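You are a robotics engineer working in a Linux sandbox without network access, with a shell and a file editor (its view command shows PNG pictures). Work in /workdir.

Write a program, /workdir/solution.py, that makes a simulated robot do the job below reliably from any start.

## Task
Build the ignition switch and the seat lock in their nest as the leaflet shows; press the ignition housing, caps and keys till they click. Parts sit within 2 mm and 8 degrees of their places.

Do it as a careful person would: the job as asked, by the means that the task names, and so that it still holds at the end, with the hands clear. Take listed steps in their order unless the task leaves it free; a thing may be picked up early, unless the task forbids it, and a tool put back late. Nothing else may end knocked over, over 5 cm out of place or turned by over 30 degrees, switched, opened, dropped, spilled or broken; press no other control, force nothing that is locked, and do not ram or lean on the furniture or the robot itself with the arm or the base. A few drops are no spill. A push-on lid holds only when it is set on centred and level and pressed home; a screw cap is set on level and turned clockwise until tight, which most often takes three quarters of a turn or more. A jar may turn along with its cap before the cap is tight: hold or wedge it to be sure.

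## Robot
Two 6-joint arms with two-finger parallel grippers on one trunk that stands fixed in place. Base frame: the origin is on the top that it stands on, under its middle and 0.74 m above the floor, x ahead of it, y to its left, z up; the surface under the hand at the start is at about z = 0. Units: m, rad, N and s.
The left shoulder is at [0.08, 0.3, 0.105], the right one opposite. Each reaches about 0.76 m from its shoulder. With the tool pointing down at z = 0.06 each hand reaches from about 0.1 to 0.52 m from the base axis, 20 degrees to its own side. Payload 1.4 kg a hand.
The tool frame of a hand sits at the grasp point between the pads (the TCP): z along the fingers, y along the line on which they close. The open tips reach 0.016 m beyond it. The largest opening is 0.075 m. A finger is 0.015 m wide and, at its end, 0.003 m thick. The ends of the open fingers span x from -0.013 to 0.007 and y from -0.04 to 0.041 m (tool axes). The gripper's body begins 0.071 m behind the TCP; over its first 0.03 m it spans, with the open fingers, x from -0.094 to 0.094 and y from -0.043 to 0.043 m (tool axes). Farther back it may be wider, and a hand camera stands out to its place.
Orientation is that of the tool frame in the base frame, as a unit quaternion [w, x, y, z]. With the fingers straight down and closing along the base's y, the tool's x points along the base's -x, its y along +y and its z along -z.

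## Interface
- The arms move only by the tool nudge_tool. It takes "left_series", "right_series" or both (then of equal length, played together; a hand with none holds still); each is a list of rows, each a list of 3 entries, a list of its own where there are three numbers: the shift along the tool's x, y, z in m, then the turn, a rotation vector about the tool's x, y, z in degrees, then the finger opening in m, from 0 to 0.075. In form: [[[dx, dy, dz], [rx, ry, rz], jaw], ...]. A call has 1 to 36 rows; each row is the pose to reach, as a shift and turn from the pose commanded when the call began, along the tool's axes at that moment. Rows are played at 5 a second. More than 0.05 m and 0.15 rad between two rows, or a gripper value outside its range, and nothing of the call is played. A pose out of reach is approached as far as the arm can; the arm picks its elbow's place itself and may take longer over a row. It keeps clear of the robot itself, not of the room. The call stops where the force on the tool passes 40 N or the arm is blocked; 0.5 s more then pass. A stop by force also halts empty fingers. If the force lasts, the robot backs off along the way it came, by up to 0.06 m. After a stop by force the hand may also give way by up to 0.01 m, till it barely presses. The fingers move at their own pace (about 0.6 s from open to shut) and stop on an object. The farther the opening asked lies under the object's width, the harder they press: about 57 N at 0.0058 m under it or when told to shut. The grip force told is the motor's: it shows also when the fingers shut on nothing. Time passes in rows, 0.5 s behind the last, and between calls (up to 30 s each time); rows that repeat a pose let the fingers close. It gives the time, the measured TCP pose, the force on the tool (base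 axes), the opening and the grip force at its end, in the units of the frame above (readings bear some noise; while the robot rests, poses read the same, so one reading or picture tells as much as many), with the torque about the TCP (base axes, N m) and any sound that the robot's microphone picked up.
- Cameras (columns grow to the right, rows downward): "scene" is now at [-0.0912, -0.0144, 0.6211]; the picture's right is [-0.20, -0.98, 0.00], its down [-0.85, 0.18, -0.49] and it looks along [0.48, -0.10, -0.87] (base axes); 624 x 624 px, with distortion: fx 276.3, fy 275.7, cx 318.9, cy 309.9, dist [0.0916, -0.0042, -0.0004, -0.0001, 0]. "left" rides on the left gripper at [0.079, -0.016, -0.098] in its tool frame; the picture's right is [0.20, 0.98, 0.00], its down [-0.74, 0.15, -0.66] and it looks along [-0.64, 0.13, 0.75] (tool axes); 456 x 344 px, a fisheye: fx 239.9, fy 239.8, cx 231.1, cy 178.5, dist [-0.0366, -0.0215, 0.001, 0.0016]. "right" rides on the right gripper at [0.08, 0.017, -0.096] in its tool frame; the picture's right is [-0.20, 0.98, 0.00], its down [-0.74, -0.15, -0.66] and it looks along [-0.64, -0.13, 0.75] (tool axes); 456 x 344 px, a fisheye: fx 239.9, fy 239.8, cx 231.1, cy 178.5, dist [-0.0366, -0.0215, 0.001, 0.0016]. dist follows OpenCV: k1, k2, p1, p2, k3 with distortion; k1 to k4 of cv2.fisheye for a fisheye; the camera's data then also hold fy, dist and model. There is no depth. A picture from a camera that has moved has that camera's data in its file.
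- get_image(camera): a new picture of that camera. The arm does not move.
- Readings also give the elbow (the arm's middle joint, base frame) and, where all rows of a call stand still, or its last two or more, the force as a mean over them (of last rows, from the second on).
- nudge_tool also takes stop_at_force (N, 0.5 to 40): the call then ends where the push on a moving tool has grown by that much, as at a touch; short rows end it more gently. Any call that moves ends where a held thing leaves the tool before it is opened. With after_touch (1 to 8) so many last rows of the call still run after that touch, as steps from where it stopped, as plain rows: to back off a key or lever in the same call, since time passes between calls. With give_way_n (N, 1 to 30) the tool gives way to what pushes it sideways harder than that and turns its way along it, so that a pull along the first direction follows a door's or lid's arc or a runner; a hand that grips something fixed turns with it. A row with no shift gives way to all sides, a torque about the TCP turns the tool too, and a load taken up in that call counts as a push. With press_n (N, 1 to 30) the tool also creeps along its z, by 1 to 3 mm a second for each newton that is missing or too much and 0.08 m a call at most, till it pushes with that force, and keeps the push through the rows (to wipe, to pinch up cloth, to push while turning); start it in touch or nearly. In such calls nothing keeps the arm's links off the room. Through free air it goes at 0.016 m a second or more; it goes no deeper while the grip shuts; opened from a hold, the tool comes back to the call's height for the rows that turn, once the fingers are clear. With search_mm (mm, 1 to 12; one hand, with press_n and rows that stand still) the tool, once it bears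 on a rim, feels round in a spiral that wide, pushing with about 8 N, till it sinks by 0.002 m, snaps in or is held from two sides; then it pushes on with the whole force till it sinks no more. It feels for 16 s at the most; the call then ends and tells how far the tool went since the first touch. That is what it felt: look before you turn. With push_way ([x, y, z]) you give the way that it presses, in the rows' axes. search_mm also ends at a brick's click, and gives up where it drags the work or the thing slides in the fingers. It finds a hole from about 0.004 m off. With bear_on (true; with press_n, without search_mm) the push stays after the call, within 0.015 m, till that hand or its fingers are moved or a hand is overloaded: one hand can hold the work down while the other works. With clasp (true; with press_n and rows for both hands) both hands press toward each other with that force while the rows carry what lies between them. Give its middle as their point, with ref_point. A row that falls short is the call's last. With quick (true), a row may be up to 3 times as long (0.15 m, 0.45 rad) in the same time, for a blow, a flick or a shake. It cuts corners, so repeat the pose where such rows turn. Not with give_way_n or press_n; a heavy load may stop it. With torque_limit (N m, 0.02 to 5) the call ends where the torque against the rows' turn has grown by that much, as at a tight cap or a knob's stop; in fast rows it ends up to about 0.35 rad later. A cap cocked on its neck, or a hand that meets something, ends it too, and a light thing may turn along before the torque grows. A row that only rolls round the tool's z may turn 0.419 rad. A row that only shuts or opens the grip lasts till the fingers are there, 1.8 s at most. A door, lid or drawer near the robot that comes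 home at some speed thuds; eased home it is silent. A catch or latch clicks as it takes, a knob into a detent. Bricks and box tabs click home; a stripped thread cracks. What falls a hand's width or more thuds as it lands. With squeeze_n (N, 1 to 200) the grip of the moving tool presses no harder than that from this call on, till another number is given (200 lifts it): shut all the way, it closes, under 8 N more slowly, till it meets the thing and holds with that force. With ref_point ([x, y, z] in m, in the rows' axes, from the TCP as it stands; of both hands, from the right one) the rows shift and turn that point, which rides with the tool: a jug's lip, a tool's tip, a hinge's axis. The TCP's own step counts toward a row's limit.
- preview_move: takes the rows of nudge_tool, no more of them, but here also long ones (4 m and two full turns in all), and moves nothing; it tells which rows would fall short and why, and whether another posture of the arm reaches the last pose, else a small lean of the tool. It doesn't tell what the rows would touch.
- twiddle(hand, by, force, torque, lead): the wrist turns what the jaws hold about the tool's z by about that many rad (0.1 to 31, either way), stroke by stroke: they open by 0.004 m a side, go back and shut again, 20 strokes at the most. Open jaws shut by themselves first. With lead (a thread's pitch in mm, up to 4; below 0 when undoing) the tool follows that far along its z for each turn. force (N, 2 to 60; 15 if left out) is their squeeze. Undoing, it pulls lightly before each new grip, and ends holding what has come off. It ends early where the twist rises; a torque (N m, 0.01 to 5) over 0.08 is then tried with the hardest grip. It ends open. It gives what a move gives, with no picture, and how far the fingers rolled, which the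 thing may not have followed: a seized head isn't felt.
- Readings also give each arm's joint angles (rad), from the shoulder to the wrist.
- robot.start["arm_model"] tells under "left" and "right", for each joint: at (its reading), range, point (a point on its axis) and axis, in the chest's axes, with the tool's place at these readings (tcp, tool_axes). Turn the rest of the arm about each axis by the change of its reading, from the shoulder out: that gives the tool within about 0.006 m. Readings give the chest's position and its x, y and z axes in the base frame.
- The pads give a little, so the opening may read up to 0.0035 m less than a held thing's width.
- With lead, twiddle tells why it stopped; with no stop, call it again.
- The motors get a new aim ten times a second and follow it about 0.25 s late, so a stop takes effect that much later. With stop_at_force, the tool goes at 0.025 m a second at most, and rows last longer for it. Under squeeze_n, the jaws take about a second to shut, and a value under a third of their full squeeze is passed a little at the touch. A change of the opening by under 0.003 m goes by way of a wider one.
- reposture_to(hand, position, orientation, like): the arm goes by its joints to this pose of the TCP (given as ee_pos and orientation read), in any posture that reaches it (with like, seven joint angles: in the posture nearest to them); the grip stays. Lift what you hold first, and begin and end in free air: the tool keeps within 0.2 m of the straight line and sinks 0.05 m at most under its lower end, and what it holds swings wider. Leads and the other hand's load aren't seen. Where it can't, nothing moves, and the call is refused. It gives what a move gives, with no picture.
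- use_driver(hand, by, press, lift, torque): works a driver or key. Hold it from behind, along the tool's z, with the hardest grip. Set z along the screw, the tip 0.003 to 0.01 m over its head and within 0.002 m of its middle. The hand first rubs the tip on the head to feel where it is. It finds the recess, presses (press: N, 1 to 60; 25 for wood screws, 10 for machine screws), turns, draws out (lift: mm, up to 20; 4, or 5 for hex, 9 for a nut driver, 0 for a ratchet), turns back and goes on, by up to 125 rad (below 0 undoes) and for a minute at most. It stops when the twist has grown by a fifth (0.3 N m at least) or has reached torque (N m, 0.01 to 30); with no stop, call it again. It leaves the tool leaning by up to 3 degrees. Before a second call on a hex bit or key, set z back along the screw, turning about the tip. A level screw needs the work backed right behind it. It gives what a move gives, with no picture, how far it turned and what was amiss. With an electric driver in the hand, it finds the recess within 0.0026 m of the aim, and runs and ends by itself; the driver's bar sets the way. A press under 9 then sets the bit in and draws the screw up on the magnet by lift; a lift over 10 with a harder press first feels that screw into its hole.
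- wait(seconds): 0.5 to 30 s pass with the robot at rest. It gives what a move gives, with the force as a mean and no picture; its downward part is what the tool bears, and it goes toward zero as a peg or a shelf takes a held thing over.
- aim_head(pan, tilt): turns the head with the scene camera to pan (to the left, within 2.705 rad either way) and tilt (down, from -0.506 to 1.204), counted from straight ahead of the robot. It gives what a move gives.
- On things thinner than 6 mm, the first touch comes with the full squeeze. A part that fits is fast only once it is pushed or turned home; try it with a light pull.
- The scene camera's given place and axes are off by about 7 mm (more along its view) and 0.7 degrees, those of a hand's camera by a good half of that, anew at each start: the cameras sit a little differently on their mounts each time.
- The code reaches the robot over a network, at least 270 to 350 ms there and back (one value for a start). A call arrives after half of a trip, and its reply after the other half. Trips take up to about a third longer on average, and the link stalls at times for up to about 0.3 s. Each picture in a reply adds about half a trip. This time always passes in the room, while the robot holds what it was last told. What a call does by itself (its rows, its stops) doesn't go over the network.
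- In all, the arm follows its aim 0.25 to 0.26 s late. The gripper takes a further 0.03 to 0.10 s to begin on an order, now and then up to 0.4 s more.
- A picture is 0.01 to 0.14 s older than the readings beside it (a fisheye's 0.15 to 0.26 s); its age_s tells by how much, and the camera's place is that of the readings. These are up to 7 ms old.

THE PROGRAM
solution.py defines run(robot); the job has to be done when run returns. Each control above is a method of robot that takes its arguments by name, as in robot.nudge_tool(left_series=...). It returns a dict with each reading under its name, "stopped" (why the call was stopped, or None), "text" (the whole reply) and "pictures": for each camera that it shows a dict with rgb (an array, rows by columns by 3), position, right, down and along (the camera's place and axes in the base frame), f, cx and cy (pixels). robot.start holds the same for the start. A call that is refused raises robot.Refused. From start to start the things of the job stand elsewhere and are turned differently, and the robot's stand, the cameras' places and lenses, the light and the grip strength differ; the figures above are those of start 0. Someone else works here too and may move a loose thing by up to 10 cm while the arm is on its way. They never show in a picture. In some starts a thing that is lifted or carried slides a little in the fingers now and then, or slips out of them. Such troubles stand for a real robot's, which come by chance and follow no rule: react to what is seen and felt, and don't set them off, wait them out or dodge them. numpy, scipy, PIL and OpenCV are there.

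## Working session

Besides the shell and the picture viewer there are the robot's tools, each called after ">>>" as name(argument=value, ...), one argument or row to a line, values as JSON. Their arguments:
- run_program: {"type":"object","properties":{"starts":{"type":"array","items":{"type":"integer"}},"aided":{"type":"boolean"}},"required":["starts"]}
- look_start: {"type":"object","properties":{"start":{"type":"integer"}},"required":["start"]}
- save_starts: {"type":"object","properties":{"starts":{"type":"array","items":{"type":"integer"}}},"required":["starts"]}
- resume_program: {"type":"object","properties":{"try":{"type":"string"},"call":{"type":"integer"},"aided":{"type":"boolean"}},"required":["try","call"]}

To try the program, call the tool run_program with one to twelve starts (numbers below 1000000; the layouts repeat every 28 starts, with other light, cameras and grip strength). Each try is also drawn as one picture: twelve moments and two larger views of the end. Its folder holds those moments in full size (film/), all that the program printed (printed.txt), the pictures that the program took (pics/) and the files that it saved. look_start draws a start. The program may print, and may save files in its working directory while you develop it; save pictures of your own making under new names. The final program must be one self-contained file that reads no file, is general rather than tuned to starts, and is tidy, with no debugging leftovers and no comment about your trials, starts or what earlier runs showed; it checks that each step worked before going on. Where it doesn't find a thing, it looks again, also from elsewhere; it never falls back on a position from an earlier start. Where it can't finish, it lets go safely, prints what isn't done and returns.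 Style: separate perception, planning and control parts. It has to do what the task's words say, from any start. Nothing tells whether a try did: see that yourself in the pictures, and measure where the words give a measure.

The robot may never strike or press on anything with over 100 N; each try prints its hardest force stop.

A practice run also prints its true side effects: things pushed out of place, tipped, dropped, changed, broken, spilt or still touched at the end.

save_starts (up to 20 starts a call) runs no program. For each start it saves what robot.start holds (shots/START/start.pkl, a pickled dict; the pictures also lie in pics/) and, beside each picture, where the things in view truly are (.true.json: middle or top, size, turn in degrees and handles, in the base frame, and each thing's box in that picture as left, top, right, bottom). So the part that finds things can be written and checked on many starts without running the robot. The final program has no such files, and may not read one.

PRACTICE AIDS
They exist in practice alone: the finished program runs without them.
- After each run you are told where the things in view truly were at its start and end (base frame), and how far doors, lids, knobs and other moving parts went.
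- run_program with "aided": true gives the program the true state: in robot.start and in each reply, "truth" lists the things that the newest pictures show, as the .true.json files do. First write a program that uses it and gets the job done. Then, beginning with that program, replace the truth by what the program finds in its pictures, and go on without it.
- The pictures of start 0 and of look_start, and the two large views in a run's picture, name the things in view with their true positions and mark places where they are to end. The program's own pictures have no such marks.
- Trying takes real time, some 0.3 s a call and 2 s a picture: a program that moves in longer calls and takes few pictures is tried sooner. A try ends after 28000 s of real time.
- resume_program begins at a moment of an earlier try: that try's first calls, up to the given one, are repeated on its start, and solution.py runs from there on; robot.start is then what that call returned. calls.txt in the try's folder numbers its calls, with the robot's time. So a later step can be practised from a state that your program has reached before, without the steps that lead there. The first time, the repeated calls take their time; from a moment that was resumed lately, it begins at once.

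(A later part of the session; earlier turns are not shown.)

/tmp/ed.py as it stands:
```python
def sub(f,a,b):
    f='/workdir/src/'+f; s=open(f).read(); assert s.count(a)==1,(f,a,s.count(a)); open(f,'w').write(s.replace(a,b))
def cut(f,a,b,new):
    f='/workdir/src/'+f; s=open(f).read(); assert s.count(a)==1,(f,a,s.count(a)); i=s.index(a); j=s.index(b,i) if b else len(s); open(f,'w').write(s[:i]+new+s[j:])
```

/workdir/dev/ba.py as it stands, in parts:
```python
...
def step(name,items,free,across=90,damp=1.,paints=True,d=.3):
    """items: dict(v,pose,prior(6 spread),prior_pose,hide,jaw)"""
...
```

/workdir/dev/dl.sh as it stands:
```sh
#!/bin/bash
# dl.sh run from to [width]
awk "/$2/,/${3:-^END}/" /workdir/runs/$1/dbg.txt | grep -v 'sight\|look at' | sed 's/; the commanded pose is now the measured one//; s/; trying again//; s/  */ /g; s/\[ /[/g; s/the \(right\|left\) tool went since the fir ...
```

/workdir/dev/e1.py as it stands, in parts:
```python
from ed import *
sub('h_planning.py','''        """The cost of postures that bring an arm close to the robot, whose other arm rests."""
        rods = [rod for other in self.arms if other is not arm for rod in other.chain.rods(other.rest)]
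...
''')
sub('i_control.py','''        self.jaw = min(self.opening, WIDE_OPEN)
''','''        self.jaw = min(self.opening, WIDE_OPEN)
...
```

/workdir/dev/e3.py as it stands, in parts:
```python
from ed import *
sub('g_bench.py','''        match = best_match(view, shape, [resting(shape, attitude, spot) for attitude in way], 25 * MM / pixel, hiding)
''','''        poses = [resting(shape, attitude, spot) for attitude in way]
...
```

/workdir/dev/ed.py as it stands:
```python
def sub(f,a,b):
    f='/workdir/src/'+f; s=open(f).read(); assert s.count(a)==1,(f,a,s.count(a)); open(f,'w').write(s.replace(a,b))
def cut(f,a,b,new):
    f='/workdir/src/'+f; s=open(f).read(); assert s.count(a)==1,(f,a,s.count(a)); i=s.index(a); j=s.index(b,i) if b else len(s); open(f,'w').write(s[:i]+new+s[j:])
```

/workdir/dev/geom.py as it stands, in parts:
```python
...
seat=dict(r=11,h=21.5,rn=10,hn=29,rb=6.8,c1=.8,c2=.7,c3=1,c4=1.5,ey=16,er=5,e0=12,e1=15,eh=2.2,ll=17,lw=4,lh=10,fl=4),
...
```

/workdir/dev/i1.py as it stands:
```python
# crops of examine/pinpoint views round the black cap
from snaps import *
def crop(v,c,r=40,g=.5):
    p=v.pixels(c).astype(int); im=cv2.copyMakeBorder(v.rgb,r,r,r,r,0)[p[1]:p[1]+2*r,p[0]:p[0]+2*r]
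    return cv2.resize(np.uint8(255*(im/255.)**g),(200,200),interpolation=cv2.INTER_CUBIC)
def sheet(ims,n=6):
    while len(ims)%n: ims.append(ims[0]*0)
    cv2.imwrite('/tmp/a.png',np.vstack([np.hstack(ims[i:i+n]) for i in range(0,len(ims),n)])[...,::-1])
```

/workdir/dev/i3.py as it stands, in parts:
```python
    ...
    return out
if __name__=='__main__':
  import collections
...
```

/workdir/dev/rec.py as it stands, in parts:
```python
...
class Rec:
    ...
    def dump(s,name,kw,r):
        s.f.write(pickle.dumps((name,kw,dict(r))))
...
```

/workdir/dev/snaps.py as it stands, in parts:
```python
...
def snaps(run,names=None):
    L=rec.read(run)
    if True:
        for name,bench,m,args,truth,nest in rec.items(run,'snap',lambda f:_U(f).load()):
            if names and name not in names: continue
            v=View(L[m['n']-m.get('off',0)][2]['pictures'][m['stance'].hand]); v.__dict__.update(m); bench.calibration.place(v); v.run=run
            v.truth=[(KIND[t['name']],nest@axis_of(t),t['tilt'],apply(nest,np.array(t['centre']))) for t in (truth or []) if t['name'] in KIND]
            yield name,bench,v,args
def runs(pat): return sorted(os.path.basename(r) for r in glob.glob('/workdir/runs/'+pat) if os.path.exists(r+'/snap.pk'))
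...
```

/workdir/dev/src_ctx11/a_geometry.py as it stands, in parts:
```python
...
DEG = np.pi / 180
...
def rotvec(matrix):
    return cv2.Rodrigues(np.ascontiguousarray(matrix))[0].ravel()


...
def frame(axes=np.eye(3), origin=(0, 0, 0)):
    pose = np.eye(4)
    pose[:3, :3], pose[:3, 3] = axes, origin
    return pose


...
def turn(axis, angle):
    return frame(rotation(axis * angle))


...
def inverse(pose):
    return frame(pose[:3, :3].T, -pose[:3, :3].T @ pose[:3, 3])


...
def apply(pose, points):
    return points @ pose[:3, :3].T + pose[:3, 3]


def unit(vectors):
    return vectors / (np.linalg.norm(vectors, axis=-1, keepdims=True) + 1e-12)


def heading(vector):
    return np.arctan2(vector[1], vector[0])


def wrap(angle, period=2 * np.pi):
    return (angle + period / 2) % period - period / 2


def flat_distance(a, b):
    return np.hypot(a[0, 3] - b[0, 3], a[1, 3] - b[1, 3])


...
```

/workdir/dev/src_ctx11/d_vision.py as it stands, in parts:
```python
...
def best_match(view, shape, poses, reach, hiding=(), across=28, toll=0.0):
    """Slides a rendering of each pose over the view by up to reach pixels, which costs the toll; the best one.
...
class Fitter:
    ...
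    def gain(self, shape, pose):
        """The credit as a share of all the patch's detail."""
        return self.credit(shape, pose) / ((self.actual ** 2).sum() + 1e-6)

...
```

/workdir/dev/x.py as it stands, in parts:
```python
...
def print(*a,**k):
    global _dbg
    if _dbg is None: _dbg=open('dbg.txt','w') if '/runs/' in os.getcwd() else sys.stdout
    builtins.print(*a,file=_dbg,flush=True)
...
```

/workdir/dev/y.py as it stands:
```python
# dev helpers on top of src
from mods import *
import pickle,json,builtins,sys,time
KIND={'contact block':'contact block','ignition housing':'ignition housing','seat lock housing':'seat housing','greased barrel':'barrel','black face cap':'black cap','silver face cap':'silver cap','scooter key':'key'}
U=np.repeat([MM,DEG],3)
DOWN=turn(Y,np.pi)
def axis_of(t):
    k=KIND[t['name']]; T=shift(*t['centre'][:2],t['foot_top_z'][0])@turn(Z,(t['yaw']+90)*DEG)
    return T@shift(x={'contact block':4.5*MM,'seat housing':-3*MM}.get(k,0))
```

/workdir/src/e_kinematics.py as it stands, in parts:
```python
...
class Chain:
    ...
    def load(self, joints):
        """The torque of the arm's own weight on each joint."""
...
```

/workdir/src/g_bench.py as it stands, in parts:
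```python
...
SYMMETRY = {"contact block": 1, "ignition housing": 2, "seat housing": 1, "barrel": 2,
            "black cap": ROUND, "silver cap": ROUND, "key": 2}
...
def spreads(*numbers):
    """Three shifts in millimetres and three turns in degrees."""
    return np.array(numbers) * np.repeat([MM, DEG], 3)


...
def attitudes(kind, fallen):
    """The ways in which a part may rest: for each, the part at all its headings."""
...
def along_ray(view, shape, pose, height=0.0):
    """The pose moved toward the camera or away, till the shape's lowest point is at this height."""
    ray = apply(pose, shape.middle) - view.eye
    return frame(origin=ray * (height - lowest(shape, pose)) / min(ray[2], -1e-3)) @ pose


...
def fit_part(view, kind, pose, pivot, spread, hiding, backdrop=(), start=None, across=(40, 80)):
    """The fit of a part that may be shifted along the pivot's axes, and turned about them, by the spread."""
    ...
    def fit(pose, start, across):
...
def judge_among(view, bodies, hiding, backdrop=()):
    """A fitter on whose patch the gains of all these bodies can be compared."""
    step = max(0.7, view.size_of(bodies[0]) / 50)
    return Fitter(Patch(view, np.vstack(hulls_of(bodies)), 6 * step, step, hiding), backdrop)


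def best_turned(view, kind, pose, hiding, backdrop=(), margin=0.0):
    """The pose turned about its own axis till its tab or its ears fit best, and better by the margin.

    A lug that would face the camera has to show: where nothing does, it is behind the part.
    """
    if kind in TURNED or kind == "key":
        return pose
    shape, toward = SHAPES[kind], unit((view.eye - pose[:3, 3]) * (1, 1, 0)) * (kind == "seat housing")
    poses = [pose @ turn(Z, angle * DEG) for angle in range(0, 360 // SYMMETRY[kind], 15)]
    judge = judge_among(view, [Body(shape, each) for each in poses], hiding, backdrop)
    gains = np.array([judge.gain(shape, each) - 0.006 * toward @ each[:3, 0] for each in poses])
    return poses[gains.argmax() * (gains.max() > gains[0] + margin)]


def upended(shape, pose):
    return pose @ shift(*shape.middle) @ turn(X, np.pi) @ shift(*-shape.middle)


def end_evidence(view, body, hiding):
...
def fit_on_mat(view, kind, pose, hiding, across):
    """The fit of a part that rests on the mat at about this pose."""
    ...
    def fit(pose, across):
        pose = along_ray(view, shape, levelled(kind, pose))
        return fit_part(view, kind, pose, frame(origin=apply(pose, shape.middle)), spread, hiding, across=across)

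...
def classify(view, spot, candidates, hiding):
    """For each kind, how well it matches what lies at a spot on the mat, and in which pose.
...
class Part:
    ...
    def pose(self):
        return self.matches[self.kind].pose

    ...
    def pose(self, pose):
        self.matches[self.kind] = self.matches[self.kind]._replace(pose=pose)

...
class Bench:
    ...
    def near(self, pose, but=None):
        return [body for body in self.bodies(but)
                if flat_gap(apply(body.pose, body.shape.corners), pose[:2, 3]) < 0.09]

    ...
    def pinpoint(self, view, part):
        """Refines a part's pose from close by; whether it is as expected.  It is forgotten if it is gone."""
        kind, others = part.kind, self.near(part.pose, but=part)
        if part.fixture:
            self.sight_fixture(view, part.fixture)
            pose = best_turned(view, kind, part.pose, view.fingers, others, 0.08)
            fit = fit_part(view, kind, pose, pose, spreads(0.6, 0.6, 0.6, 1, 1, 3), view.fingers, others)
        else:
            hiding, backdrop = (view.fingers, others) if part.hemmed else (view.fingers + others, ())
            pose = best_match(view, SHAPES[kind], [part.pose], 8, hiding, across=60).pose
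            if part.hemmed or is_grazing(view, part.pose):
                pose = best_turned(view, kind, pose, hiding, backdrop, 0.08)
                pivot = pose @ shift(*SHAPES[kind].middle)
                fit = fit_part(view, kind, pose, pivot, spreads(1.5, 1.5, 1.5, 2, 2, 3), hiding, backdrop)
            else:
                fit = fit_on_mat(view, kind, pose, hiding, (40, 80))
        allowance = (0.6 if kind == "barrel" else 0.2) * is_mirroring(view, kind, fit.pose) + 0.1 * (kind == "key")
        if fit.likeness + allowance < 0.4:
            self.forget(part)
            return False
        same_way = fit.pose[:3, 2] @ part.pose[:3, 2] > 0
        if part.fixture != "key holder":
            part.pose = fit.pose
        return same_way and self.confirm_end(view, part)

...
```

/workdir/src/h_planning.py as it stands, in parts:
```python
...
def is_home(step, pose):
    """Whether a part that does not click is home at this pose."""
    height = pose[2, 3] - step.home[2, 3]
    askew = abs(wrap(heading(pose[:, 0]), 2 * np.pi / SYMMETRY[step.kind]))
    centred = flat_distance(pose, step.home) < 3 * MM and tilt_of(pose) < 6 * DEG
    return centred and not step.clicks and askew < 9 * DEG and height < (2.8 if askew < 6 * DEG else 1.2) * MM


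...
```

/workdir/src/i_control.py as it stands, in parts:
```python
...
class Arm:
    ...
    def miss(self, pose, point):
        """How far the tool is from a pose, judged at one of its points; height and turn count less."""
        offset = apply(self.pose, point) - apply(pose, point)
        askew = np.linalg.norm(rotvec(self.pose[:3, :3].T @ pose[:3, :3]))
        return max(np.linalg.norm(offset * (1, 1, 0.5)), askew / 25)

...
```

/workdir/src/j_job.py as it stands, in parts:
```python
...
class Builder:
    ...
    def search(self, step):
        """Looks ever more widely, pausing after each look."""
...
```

```bash
cd /tmp; python - <<'E'
from ed import *
sub('h_planning.py',"""    return centred and not step.clicks and askew < 9 * DEG and height < (2.8 if askew < 6 * DEG else 1.2) * MM""",
"""    keyed = step.kind != "barrel" and height < 1.2 * MM     # a pocket leaves less play than a barrel's bore
    return centred and not step.clicks and height < 2.8 * MM and askew < (9 if keyed else 5.5) * DEG""")
E
cd /workdir; dev/dl.sh 051_start2020 '== seat lock housing' '== ignition barrel' 150; dev/dl.sh 051_start2017 '== seat lock housing' '== ignition barrel' 150
```

```text
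== seat lock housing call 87 193s
 examine #89 [60. 156.] d 73 seat h 0.77 silver 0.43 barrel 0.15 {err [1.1 0.3 0.4] yaw -0 tilt 0/0}
 grip left cost 0.4 lean -0 > 0 196s
 pinpoint #93 True 0.72 {err [-1.3 6.7 0.2] yaw 179 tilt 0/0}
 pinpoint #96 True 0.77 {err [2.4 1.3 -0. ] yaw -1 tilt 0/0}
 pinpoint #99 True 0.71 {err [-1.1 6.5 -0.1] yaw 180 tilt 0/0}
 taken #102 open 20.4 0.35 [-1.3 0.1 -0.7 -0.2 0.8 2.7] {err [2. 9.4 -0.7] yaw 153 tilt 1/0}
 in hand #105 0.45 [-0.2 0.4 0.6 -0. 0.6 -5.9] {err [8.2 3.8 -2.7] yaw 159 tilt 0/2} T [-0.7 -1.4 15.1]
 in hand #109 0.5 [0.2 -0.5 -0.2 0.1 0.1 2.8] {err [8.7 2. -2.2] yaw 156 tilt 0/2} T [-0.5 -1.1 15.4]
 in hand #111 0.5 [-0.1 -0.1 0. -0. -0.1 0.4] {err [8.9 1.9 -2.4] yaw 156 tilt 0/2} T [-0.3 -0.6 15.2]
 aligned [-0.1 -0.1 8.1 0.1 -0. -0.2] 246s
 lowered False [-0.3 -0.1 3.6 -0.3 0.1 0.1]
 [113 265s] {'went': [0.0001, -0.0001, -0.0003]}
 inserted False [-2.2 -2.5 5.3 -3.3 -0. -0.1] 266s
!! seat lock housing: the seat lock housing does not go home [114 266s]
 in hand #117 0.45 [0. 0.1 -0.4 0. -0.6 2.8] {err [7.4 1.8 0.1] yaw 153 tilt 1/1} T [-0.3 -0.9 15.4]
 in hand #121 0.47 [-0.1 -0.2 0.7 0.1 1.4 -1.7] {err [6.7 1.8 -0.9] yaw 155 tilt 1/1} T [-1. -0.9 15.2]
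 in hand #124 0.54 [-0.1 0.3 -0. -0.1 -0.2 -1.2] {err [7.5 1.6 -0.3] yaw 156 tilt 0/2} T [-0.4 -0.4 15.6]
 aligned [0.5 0.6 8.2 0.2 -0.2 1.2] 280s
 lowered False [1. -1. 5.3 -0.8 -0.1 0.1]
 [126 300s] {'went': [0.0, -0.0001, -0.0003]}
 inserted False [-1. -3.7 5.7 -3.8 0.3 -0.6] 301s
!! seat lock housing: the seat lock housing does not go home [127 301s]
 in hand #130 0.54 [0.8 -0.2 -0. -0. -1.2 2.5] {err [1.4 -5.9 3.5] yaw 154 tilt 1/2} T [-0.8 -1.9 18.8]
 in hand #134 0.48 [0.3 -0. -0.2 -0. 0. -0.6] {err [1.6 -5.9 2.4] yaw 154 tilt 0/1} T [-0.6 -1.8 17.7]
 aligned [-0.1 -0.5 2.9 -0. 0.1 0.4] 314s
 lowered False [-0.2 -0.4 2.7 -0.1 0.1 0.4]
 examine #139 [-100. 250.] d 103 seat h 0.71 silver 0.33 barrel 0.32 {err [1.5 -1. 0.6] yaw 2 tilt 0/0}
 examine #141 [-101. 255.] d 70 seat h 0.68 silver 0.32 barrel 0.18 {err [3. 0.2 0.7] yaw 2 tilt 0/0}
 grip left cost 0.6 lean 0 > 0 328s
 pinpoint #144 True 0.7 {err [3.2 0.4 0.1] yaw 2 tilt 0/0}
!! seat lock housing: the grip on the seat housing has the wrong width [147 340s]
 examine #150 [-99. 256.] d 103 seat h 0.64 silver 0.46 black 0.14 {err [2.5 -1.2 0.7] yaw 4 tilt 0/0}
 examine #152 [-100. 253.] d 49 seat h 0.79 silver 0.32 barrel 0.17 {err [0.8 -0.9 0.1] yaw 1 tilt 0/0}
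 examine #152 [-87. 280.] d 51 seat h 0.48 black 0.38 barrel 0.16 {err [1.2 14.4 0.2] yaw -140 tilt 0/0}
 grip left cost 1.1 lean -10 > -10 348s
 pinpoint #155 True 0.71 {err [0.6 -0.8 0.2] yaw 0 tilt 0/0}
 taken #158 open 20.1 0.77 [-0.1 0.5 0.2 0.5 -0.2 -1.5] {err [0.8 -0.3 0.5] yaw -0 tilt 1/1}
 in hand #161 0.8 [0.2 0.2 -0.3 0. 0. 0.3] {err [-1.1 -0.3 -1.4] yaw -1 tilt 0/0} T [3.9 0.6 15.5]
 in hand #165 0.82 [-0.2 0.2 0. 0. -0.5 1.4] {err [-0.8 -0.3 -1.3] yaw -2 tilt 1/0} T [3.2 0.8 15.7]
 aligned [-0. 0.8 7.3 0. 0.7 -1.3] 374s
 lowered False [2.5 1.6 4.6 -0.2 -0.3 0.4]
 [167 391s] stopped in row 2 (left hand): it sank and bears again, or is held from two sides {'went': [-0.0068, -0.0021, -0.005]}
 inserted True [-0.4 -0.6 1.1 -0.6 -8.1 0.5] 392s
 in nest #171 0.64 True [0.4 -0.2 -0.7 0.3 0.8 1.3] {err [0.6 -0.2 -1.3] yaw -1 tilt 1/0}
== ignition barrel call 171 396s
== seat lock housing call 88 181s
 examine #90 [116. 114.] d 84 seat h 0.73 silver 0.38 barrel 0.20 {err [-1.4 -0.5 0.5] yaw 1 tilt 0/0}
 examine #92 [114. 112.] d 86 seat h 0.73 silver 0.35 barrel 0.14 {err [-0.7 0.2 0.1] yaw 0 tilt 0/0}
 grip left cost 0.6 lean -0 > 0 188s
 pinpoint #96 True 0.63 {err [-2.1 6.6 0.1] yaw 180 tilt 0/0}
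 pinpoint #99 True 0.72 {err [0.5 0.5 0.1] yaw 0 tilt 0/0}
 pinpoint #102 True 0.63 {err [-2.5 6.6 -0.1] yaw -180 tilt 0/0}
 taken #105 open 20.3 0.31 [0.1 0.5 -0.1 -0.4 0. 1.5] {err [-0. 12.6 -0.4] yaw 152 tilt 1/0}
 in hand #108 0.39 SLID open 20.3 [1. 1.4 16.1 -0.2 -2.8 -10.7] {err [9.9 4.7 -10.8] yaw 162 tilt 3/2} T [-1.9 -0.3 21.5]
 in hand #110 0.23 [-1. -0.5 -0.4 0.2 -0.8 1. ] {err [9.8 -5.5 -12.4] yaw 161 tilt 1/1} T [-1.8 1. 20.1]
 in hand #114 0.25 [1. 0.5 0.4 -0.2 0.8 -1. ] {err [9.7 -3.2 -13.9] yaw 162 tilt 1/2} T [-1.7 0. 19. ]
 aligned [-0.9 0.4 2.6 0.1 0.7 0.9] 240s
 lowered True [0. 1.7 -0.9 0.4 0.1 0.2]
 examine #119 [-149. 51.] d 113 seat h 0.74 silver 0.37 barrel 0.18 {err [-1.5 -0.7 -0.3] yaw -0 tilt 0/0}
 examine #122 [-160. 54.] d 87 seat h 0.65 silver 0.31 black 0.14 {err [0.9 1. 0.8] yaw -1 tilt 0/0}
 examine #122 [-232. 88.] d 141 black 0.14 seat h 0.11 barrel 0.08 BLANK
 grip right cost 0.6 lean 0 > 0 261s
 pinpoint #126 True 0.63 {err [-0.2 1.4 -0.1] yaw -1 tilt 0/0}
 taken #129 open 20.9 0.68 [-0.2 -0.5 0.2 -0.1 -0.1 1.1] {err [-0.3 1.3 0.1] yaw -0 tilt 0/0}
 in hand #132 0.92 [0.1 0.2 0.1 -0. -0.1 -1.2] {err [0.4 0.1 -0.3] yaw 1 tilt 0/1} T [-0.7 2.1 16.1]
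 in hand #135 0.82 [-0.1 -0.3 -0.2 -0. 0. 0.2] {err [0.6 -1.1 -0.4] yaw 0 tilt 0/1} T [0.3 2.1 15.8]
 aligned [-0.4 -0. 8.1 0.1 -0. 0. ] 288s
 lowered True [0.1 -0.9 -0.3 0.1 -0.1 -0.5]
 inserted True [0.1 -0.9 -0.3 0.1 -0.1 -0.5] 290s
 in nest #139 0.80 True [-0.1 -0. 0.7 0. -0.2 0.7] {err [-0.1 -0. 0.3] yaw 1 tilt 0/0}
== ignition barrel call 139 293s
```

```bash
cd /workdir; cat > /tmp/s2.py <<'E'
import glob,re,collections
n=collections.Counter()
for f in sorted(glob.glob('runs/0[345]*/dbg.txt')):
    step=None; seq=[]
    for l in open(f):
        if l.startswith('=='): step=l[3:].split(' call')[0]
        m=re.search(r'yaw (-?\d+) tilt (\d+)/(\d+)',l)
        if not m or 'IS ' in l or int(m[3])>10: continue
        k='e' if re.search(r'examine.*d \d+ seat h',l) else 'p' if 'pinpoint' in l and step=='seat lock housing' else None
        if k:
            bad=abs(int(m[1]))>30; n[k,bad]+=1; seq.append(k+(re.findall(r'#(\d+)',l)[0]+'!' if bad else ''))
    if any('!' in s for s in seq): print(f[5:18],' '.join(seq))
print(n)
E
python /tmp/s2.py; cat dev/snaps.py; grep -n -A32 '^class Fitter' src/d_vision.py | head -60; grep -n -A8 'def gain' src/d_vision.py
```

```text
036_start1064 e e p e196! e e p
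051_start2014 e35! e e p
051_start2017 e e e p96! p p102! e e p
051_start2020 e e p93! p p99! e e p e e e152! p
Counter({('e', False): 162, ('p', False): 87, ('p', True): 4, ('e', True): 3})
from y import *
import rec,cam,glob,os
from geom import overlay
class _U(pickle.Unpickler):
    def find_class(s,m,n):
        if n=='Load': return _L
        return super().find_class(m,n)
class _L(Load):
    def __new__(c,*a): return Load(*a) if len(a)>=6 else Load(*a[:3],a[2]-2*MM,*a[3:])
def snaps(run,names=None):
    L=rec.read(run)
    if True:
        for name,bench,m,args,truth,nest in rec.items(run,'snap',lambda f:_U(f).load()):
            if names and name not in names: continue
            v=View(L[m['n']-m.get('off',0)][2]['pictures'][m['stance'].hand]); v.__dict__.update(m); bench.calibration.place(v); v.run=run
            v.truth=[(KIND[t['name']],nest@axis_of(t),t['tilt'],apply(nest,np.array(t['centre']))) for t in (truth or []) if t['name'] in KIND]
            yield name,bench,v,args
def runs(pat): return sorted(os.path.basename(r) for r in glob.glob('/workdir/runs/'+pat) if os.path.exists(r+'/snap.pk'))
def show_fit(v,shape,pose,hiding,backdrop,across=80,size=230):
    step=max(.6,v.size_of(Body(shape,pose))/across); f=Fitter(Patch(v,apply(pose,shape.corners),7*step,step,hiding),backdrop); f.explain(shape,pose)
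    R=np.zeros_like(f.actual); R[f.used]=f.residual; M=np.zeros_like(R); M[f.used]=f.actual[f.used]-f.residual
    g=lambda a:cv2.resize(np.clip(128+a[...,0]*500,0,255).astype(np.uint8),(size*a.shape[1]//max(a.shape),size*a.shape[0]//max(a.shape)),interpolation=cv2.INTER_NEAREST)
    pad=lambda a:np.dstack([np.pad(a,((0,size-a.shape[0]),(0,size-a.shape[1])))]*3)
    return [overlay(v,shape,pose,size)]+[pad(g(a)) for a in (f.actual,M,R)],f.explained/f.bare
def locs(pat):
    "recorded fixture searches: run, bench, views, kind, name, likely, truth"
    for run in runs(pat):
        L=None
        for _,b,v0,(metas,kind,name,likely) in snaps(run,['locate']):
            L=L or rec.read(run); V=[]
            for m in metas:
                v=View(L[m['n']-m.get('off',0)][2]['pictures'][m['stance'].hand]); v.__dict__.update(m); b.calibration.place(v); V.append(v)
            for n,(s,p) in list(b.fixtures.items()): b.fixtures[n]=Body(SHAPES[n],p)
            b.built=[Body(SHAPES[st.kind],x.pose) for st,x in zip(STEPS,b.built)]
            T=[t for t in v0.truth if t[0]==kind]; T=min(T,key=lambda t:np.linalg.norm(t[3][:2]-(b.fixtures[name].pose[:2,3] if isinstance(name,str) else name))) if T else None
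            yield run,b,V,kind,name,likely,T
140:class Fitter:
141-    """Fits a shape's pose to a patch, in front of known bodies; each face's tone may differ from its paint."""
142-
143-    SHARPNESS = 0.8         # blur of the lens, in pixels
144-    SURROUND = 3.0          # tones are compared with their surroundings over so many grid steps
145-    PAINT_SPREAD = 0.2
146-    SHEEN = 0.4             # how much a tone may vary across its face, against the paint's spread
147-    NOISE = 0.02
148-    CORRELATION = 12        # so many neighbouring pixels count as one reading
149-
150-    def __init__(self, patch, backdrop=()):
151-        self.patch = patch
152-        self.sigma = np.hypot(0.6, self.SHARPNESS / patch.step)
153-        self.actual = patch.detail(blur(patch.tones, 0.6), self.SURROUND)
154-        along_u, along_v = np.gradient(patch.rays, axis=1), np.gradient(patch.rays, axis=0)
155-        area = (np.cross(along_u, along_v) * patch.rays).sum(2, keepdims=True) + 1e-12
156-        self.dual = np.cross(along_v, patch.rays) / area, np.cross(patch.rays, along_u) / area
157-        size = patch.valid.shape
158-        self.far_depth, self.far_face = np.full(size, 9, np.float32), np.full(size, -1)
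159-        self.far_tones = np.zeros((*size, 2), np.float32)
160-        for number, body in enumerate(backdrop, 1):
161-            depth, face, tones = body.shape.render(body.pose, patch.view.eye, patch.rays)
162-            nearer = depth < self.far_depth
163-            self.far_depth[nearer], self.far_tones[nearer] = depth[nearer], tones[nearer]
164-            self.far_face[nearer] = face[nearer] + 200 * number
165-
166-    def _layers(self, face):
167-        """For each face that matters its mask, and for the larger ones two ramps across it."""
168-        counts = np.bincount(face[self.used] + 1, minlength=2)[1:]
169-        self.faces = np.argsort(-counts)[:min(30, max(1, (counts >= 3).sum()))]
170-        masks = (face[..., None] == self.faces).astype(np.float32)
171-        layers, large = [masks], masks[..., :max(1, min(12, (counts >= 30).sum()))]
172-        for ramp in np.indices(face.shape, np.float32)[..., None]:
223:    def gain(self, shape, pose):
224-        """The credit as a share of all the patch's detail."""
225-        return self.credit(shape, pose) / ((self.actual ** 2).sum() + 1e-6)
226-
227-    def slopes(self, pose):
228-        """How the used pixels change with a twist of the pose in its own axes."""
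229-        patch = self.patch
230-        depth = cv2.erode(self.depth, np.ones((5, 5)))[..., None]
231-        free = 1 - blur(self.body.astype(np.float32), self.sigma)[..., None]
```

```bash
cd /workdir/dev; export OMP_NUM_THREADS=1; cat > k18.py <<'E'
# collect seat-housing views on the mat with the true yaw
from snaps import *
from multiprocessing import Pool
def job(run):
    out=[]
    try:
        for name,b,v,args in snaps(run,['examine','pinpoint']):
            T=[t for t in v.truth if t[0]=='seat housing' and t[2]<3 and t[3][2]<.017]
            if not T: continue
            if name=='pinpoint':
                if args[0].kind!='seat housing': continue
                hid=v.fingers+b.near(args[0].pose,but=args[0])
            else:
                if np.linalg.norm(args[0]-T[0][3][:2])>.02 or any(np.linalg.norm(p.spot-T[0][3][:2])<.02 for p in b.parts): continue
                hid=v.fingers+b.near(T[0][1])
            out.append((run,name,v,T[0][1],hid))
    except Exception as e: print(run,repr(e)[:80])
    return out
if __name__=='__main__':
    R=sum((runs(p+'_*') for p in ('031','036','040','043','048','051')),[])
    D=sum(Pool(8).map(job,R),[]); pickle.dump(D,open('/tmp/seat.pkl','wb')); print(len(D),os.cpu_count())
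E
time python k18.py; cat > k19.py <<'E'
from i1 import *
D=pickle.load(open('/tmp/seat.pkl','rb')); S=SHAPES['seat housing']
ims=[]
for run,name,v,T,hid in D:
    if (run[-4:],v.n) in [('2017',92),('2017',96),('2017',99),('2020',93),('2020',96),('2014',35)]:
        print(run,v.n,round(heading(apply(inverse(T),v.eye))/DEG)); ims.append(crop(v,apply(T,S.middle),45,.7))
sheet(ims)
E
python k19.py
```

```text
176 2
051_start2014 35 65
051_start2017 92 -152
051_start2017 96 -154
051_start2017 99 -35
051_start2020 93 -156
051_start2020 96 -37
real	0m18.282s
user	0m29.745s
sys	0m3.888s
```

View /tmp/a.png

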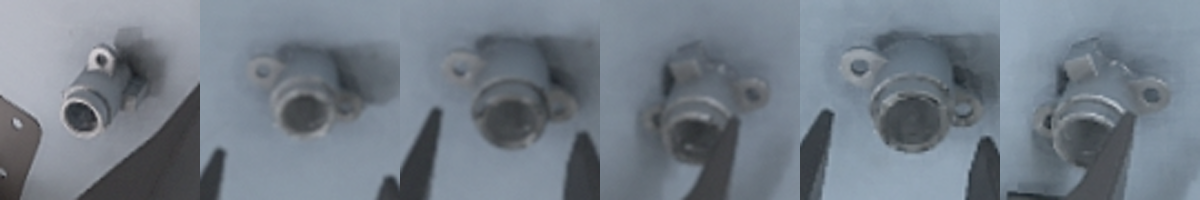

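```bash
cd /workdir/dev; export OMP_NUM_THREADS=1; cat > k20.py <<'E'
from i1 import *
from multiprocessing import Pool
D=pickle.load(open('/tmp/seat.pkl','rb')); S=SHAPES['seat housing']; K='seat housing'
def job(i):
    run,name,v,T,hid=D[i]
    p=best_match(v,S,[T],10,hid,across=60).pose; p=along_ray(v,S,p)
    f=fit_part(v,K,p,frame(origin=apply(p,S.middle)),spreads(4,4,1.5,.5,.5,5),hid)
    P=[f.pose,f.pose@turn(Z,np.pi)]; az=heading(apply(inverse(f.pose),v.eye))
    j=judge_among(v,[Body(S,f.pose@turn(Z,a*DEG)) for a in range(0,360,15)],hid)
    return run[-4:],v.n,name[0],az/DEG,j.gain(S,P[0])-j.gain(S,P[1]),f.likeness,unit(v.eye-T[:3,3])[2]
if __name__=='__main__':
    R=Pool(2).map(job,range(len(D))); pickle.dump(R,open('/tmp/seatR.pkl','wb'))
    for lo,hi in ((0,45),(45,75),(75,105),(105,135),(135,181)):
        r=sorted((x for x in R if lo<=abs(x[3])<hi),key=lambda x:x[4])
        print(lo,hi,len(r),'median %.3f'%np.median([x[4] for x in r]),' '.join('%s%.3f(%.2f)'%(x[2],x[4],x[6]) for x in r[:9]))
E
time python k20.py
```

```text
0 45 15 median 0.055 e0.037(0.87) e0.038(0.83) e0.040(0.85) e0.043(0.95) e0.046(0.86) e0.055(0.77) p0.055(0.94) p0.055(0.94) p0.063(0.85)
45 75 20 median 0.034 e0.003(0.76) e0.005(0.84) e0.014(0.86) p0.022(0.87) e0.028(0.85) e0.029(0.92) e0.030(0.85) e0.032(0.91) p0.032(0.88)
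75 105 24 median 0.046 p0.007(0.88) p0.010(0.88) e0.011(0.91) e0.011(0.91) e0.011(0.89) e0.011(0.88) e0.017(0.91) e0.018(0.91) p0.019(0.94)
105 135 24 median 0.032 e0.017(0.86) e0.018(0.86) e0.020(0.85) e0.021(0.90) e0.021(0.84) e0.021(0.86) p0.022(0.88) e0.023(0.91) e0.026(0.90)
135 181 93 median 0.001 p-0.022(0.86) p-0.016(0.87) p-0.016(0.89) p-0.012(0.90) p-0.011(0.88) p-0.005(0.88) e-0.005(0.91) p-0.004(0.93) p-0.004(0.89)
real	0m7.971s
user	0m13.332s
sys	0m0.761s
```

```bash
cd /workdir/dev; python - <<'E'
import pickle,numpy as np
R=pickle.load(open('/tmp/seatR.pkl','rb'))
print('front',[(round(abs(x[3])),round(float(x[4])*1e3)) for x in sorted(R,key=lambda x:abs(x[3])) if abs(x[3])<75])
print('back',[(round(180-abs(x[3])),round(float(x[4])*1e3)) for x in sorted(R,key=lambda x:-abs(x[3])) if abs(x[3])>120 and x[4]<-.002])
E
```

```text
front [(1, 55), (3, 37), (4, 76), (6, 40), (9, 38), (23, 128), (26, 76), (28, 55), (31, 71), (31, 67), (35, 55), (35, 63), (36, 43), (37, 46), (38, 114), (52, 32), (52, 36), (53, 82), (53, 14), (54, 116), (56, 197), (58, 28), (59, 91), (60, 30), (63, 35), (63, 5), (66, 3), (67, 38), (70, 41), (70, 57), (71, 29), (72, 83), (72, 22), (72, 32), (73, 32)]
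back [(1, -2), (2, -3), (2, -3), (3, -5), (4, -3), (10, -11), (12, -3), (15, -4), (24, -3), (24, -5), (24, -12), (25, -4), (25, -4), (26, -16), (26, -4), (26, -22), (27, -2), (27, -3), (27, -3), (28, -16), (29, -3)]
```

```bash
cd /tmp; python - <<'E'
from ed import *
B='g_bench.py'
cut(B,"    shape, toward = SHAPES[kind], unit((view.eye","\n\ndef upended",
'''    shape, toward = SHAPES[kind], unit((view.eye - pose[:3, 3]) * (1, 1, 0))
    poses = [pose @ turn(Z, angle * DEG) for angle in range(0, 360 // SYMMETRY[kind], 15)]
    judge = judge_among(view, [Body(shape, each) for each in poses], hiding, backdrop)
    gains = np.array([judge.gain(shape, each) for each in poses])
    if kind == "seat housing":
        opposite = partial(np.roll, shift=len(poses) // 2)
        shown = gains - 0.028 * np.clip([3 * toward @ each[:3, 0] - 1.5 for each in poses], 0, 1)
        gains = np.maximum(gains, opposite(gains)) + np.minimum(shown - opposite(shown), 0)
    angle = 15 * DEG * gains.argmax() * (gains.max() > gains[0] + margin)
    return pose @ turn(Z, wrap(angle, 2 * np.pi / SYMMETRY[kind]))
''')
sub(B,"A lug that would face the camera has to show: where nothing does, it is behind the part.","A lug that would face the camera has to show more plainly than a shadow; else it is behind the part.")
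sub(B,"same_way = fit.pose[:3, 2] @ part.pose[:3, 2] > 0","same_way = angle_between(fit.pose, part.pose) < 25 * DEG")
sub('a_geometry.py',"def flat_distance(a, b):","def angle_between(a, b):\n    return np.linalg.norm(rotvec(a[:3, :3].T @ b[:3, :3]))\n\n\ndef flat_distance(a, b):")
sub('i_control.py',"""        askew = np.linalg.norm(rotvec(self.pose[:3, :3].T @ pose[:3, :3]))
        return max(np.linalg.norm(offset * (1, 1, 0.5)), askew / 25)""","""        return max(np.linalg.norm(offset * (1, 1, 0.5)), angle_between(self.pose, pose) / 25)""")
E
cd /workdir/dev; export OMP_NUM_THREADS=1; cat > k21.py <<'E'
from i1 import *
from multiprocessing import Pool
D=pickle.load(open('/tmp/seat.pkl','rb')); S=SHAPES['seat housing']; K='seat housing'
def job(i):
    run,name,v,T,hid=D[i]
    if name=='examine':
        m=classify(v,apply(T,S.middle)[:2],[(K,w) for w in attitudes(K,False)],hid)
        if not m: return run,v.n,name,0
        p=m[K].pose
    else: p=fit_on_mat(v,K,best_match(v,S,[T],8,hid,across=60).pose,hid,(40,80)).pose
    return run,v.n,name,round(angle_between(p,T)/DEG)
if __name__=='__main__': print([r for r in Pool(2).map(job,range(len(D))) if r[3]>6])
E
time python k21.py
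```

```text
[('043_start1075', 27, 'examine', 84), ('051_start2014', 35, 'examine', 95), ('051_start2020', 139, 'examine', 176)]
real	0m22.576s
user	0m41.571s
sys	0m0.966s
```

```bash
cd /tmp; python - <<'E'
from ed import *
sub('g_bench.py',"3 * toward @ each[:3, 0] - 1.5","5 * toward @ each[:3, 0] - 3.25")
E
cd /workdir/dev; export OMP_NUM_THREADS=1; python k21.py; cd ..; python dev/mk.py dev
```

```text
[('043_start1075', 27, 'examine', 84), ('051_start2014', 35, 'examine', 95), ('051_start2020', 139, 'examine', 176)]
```

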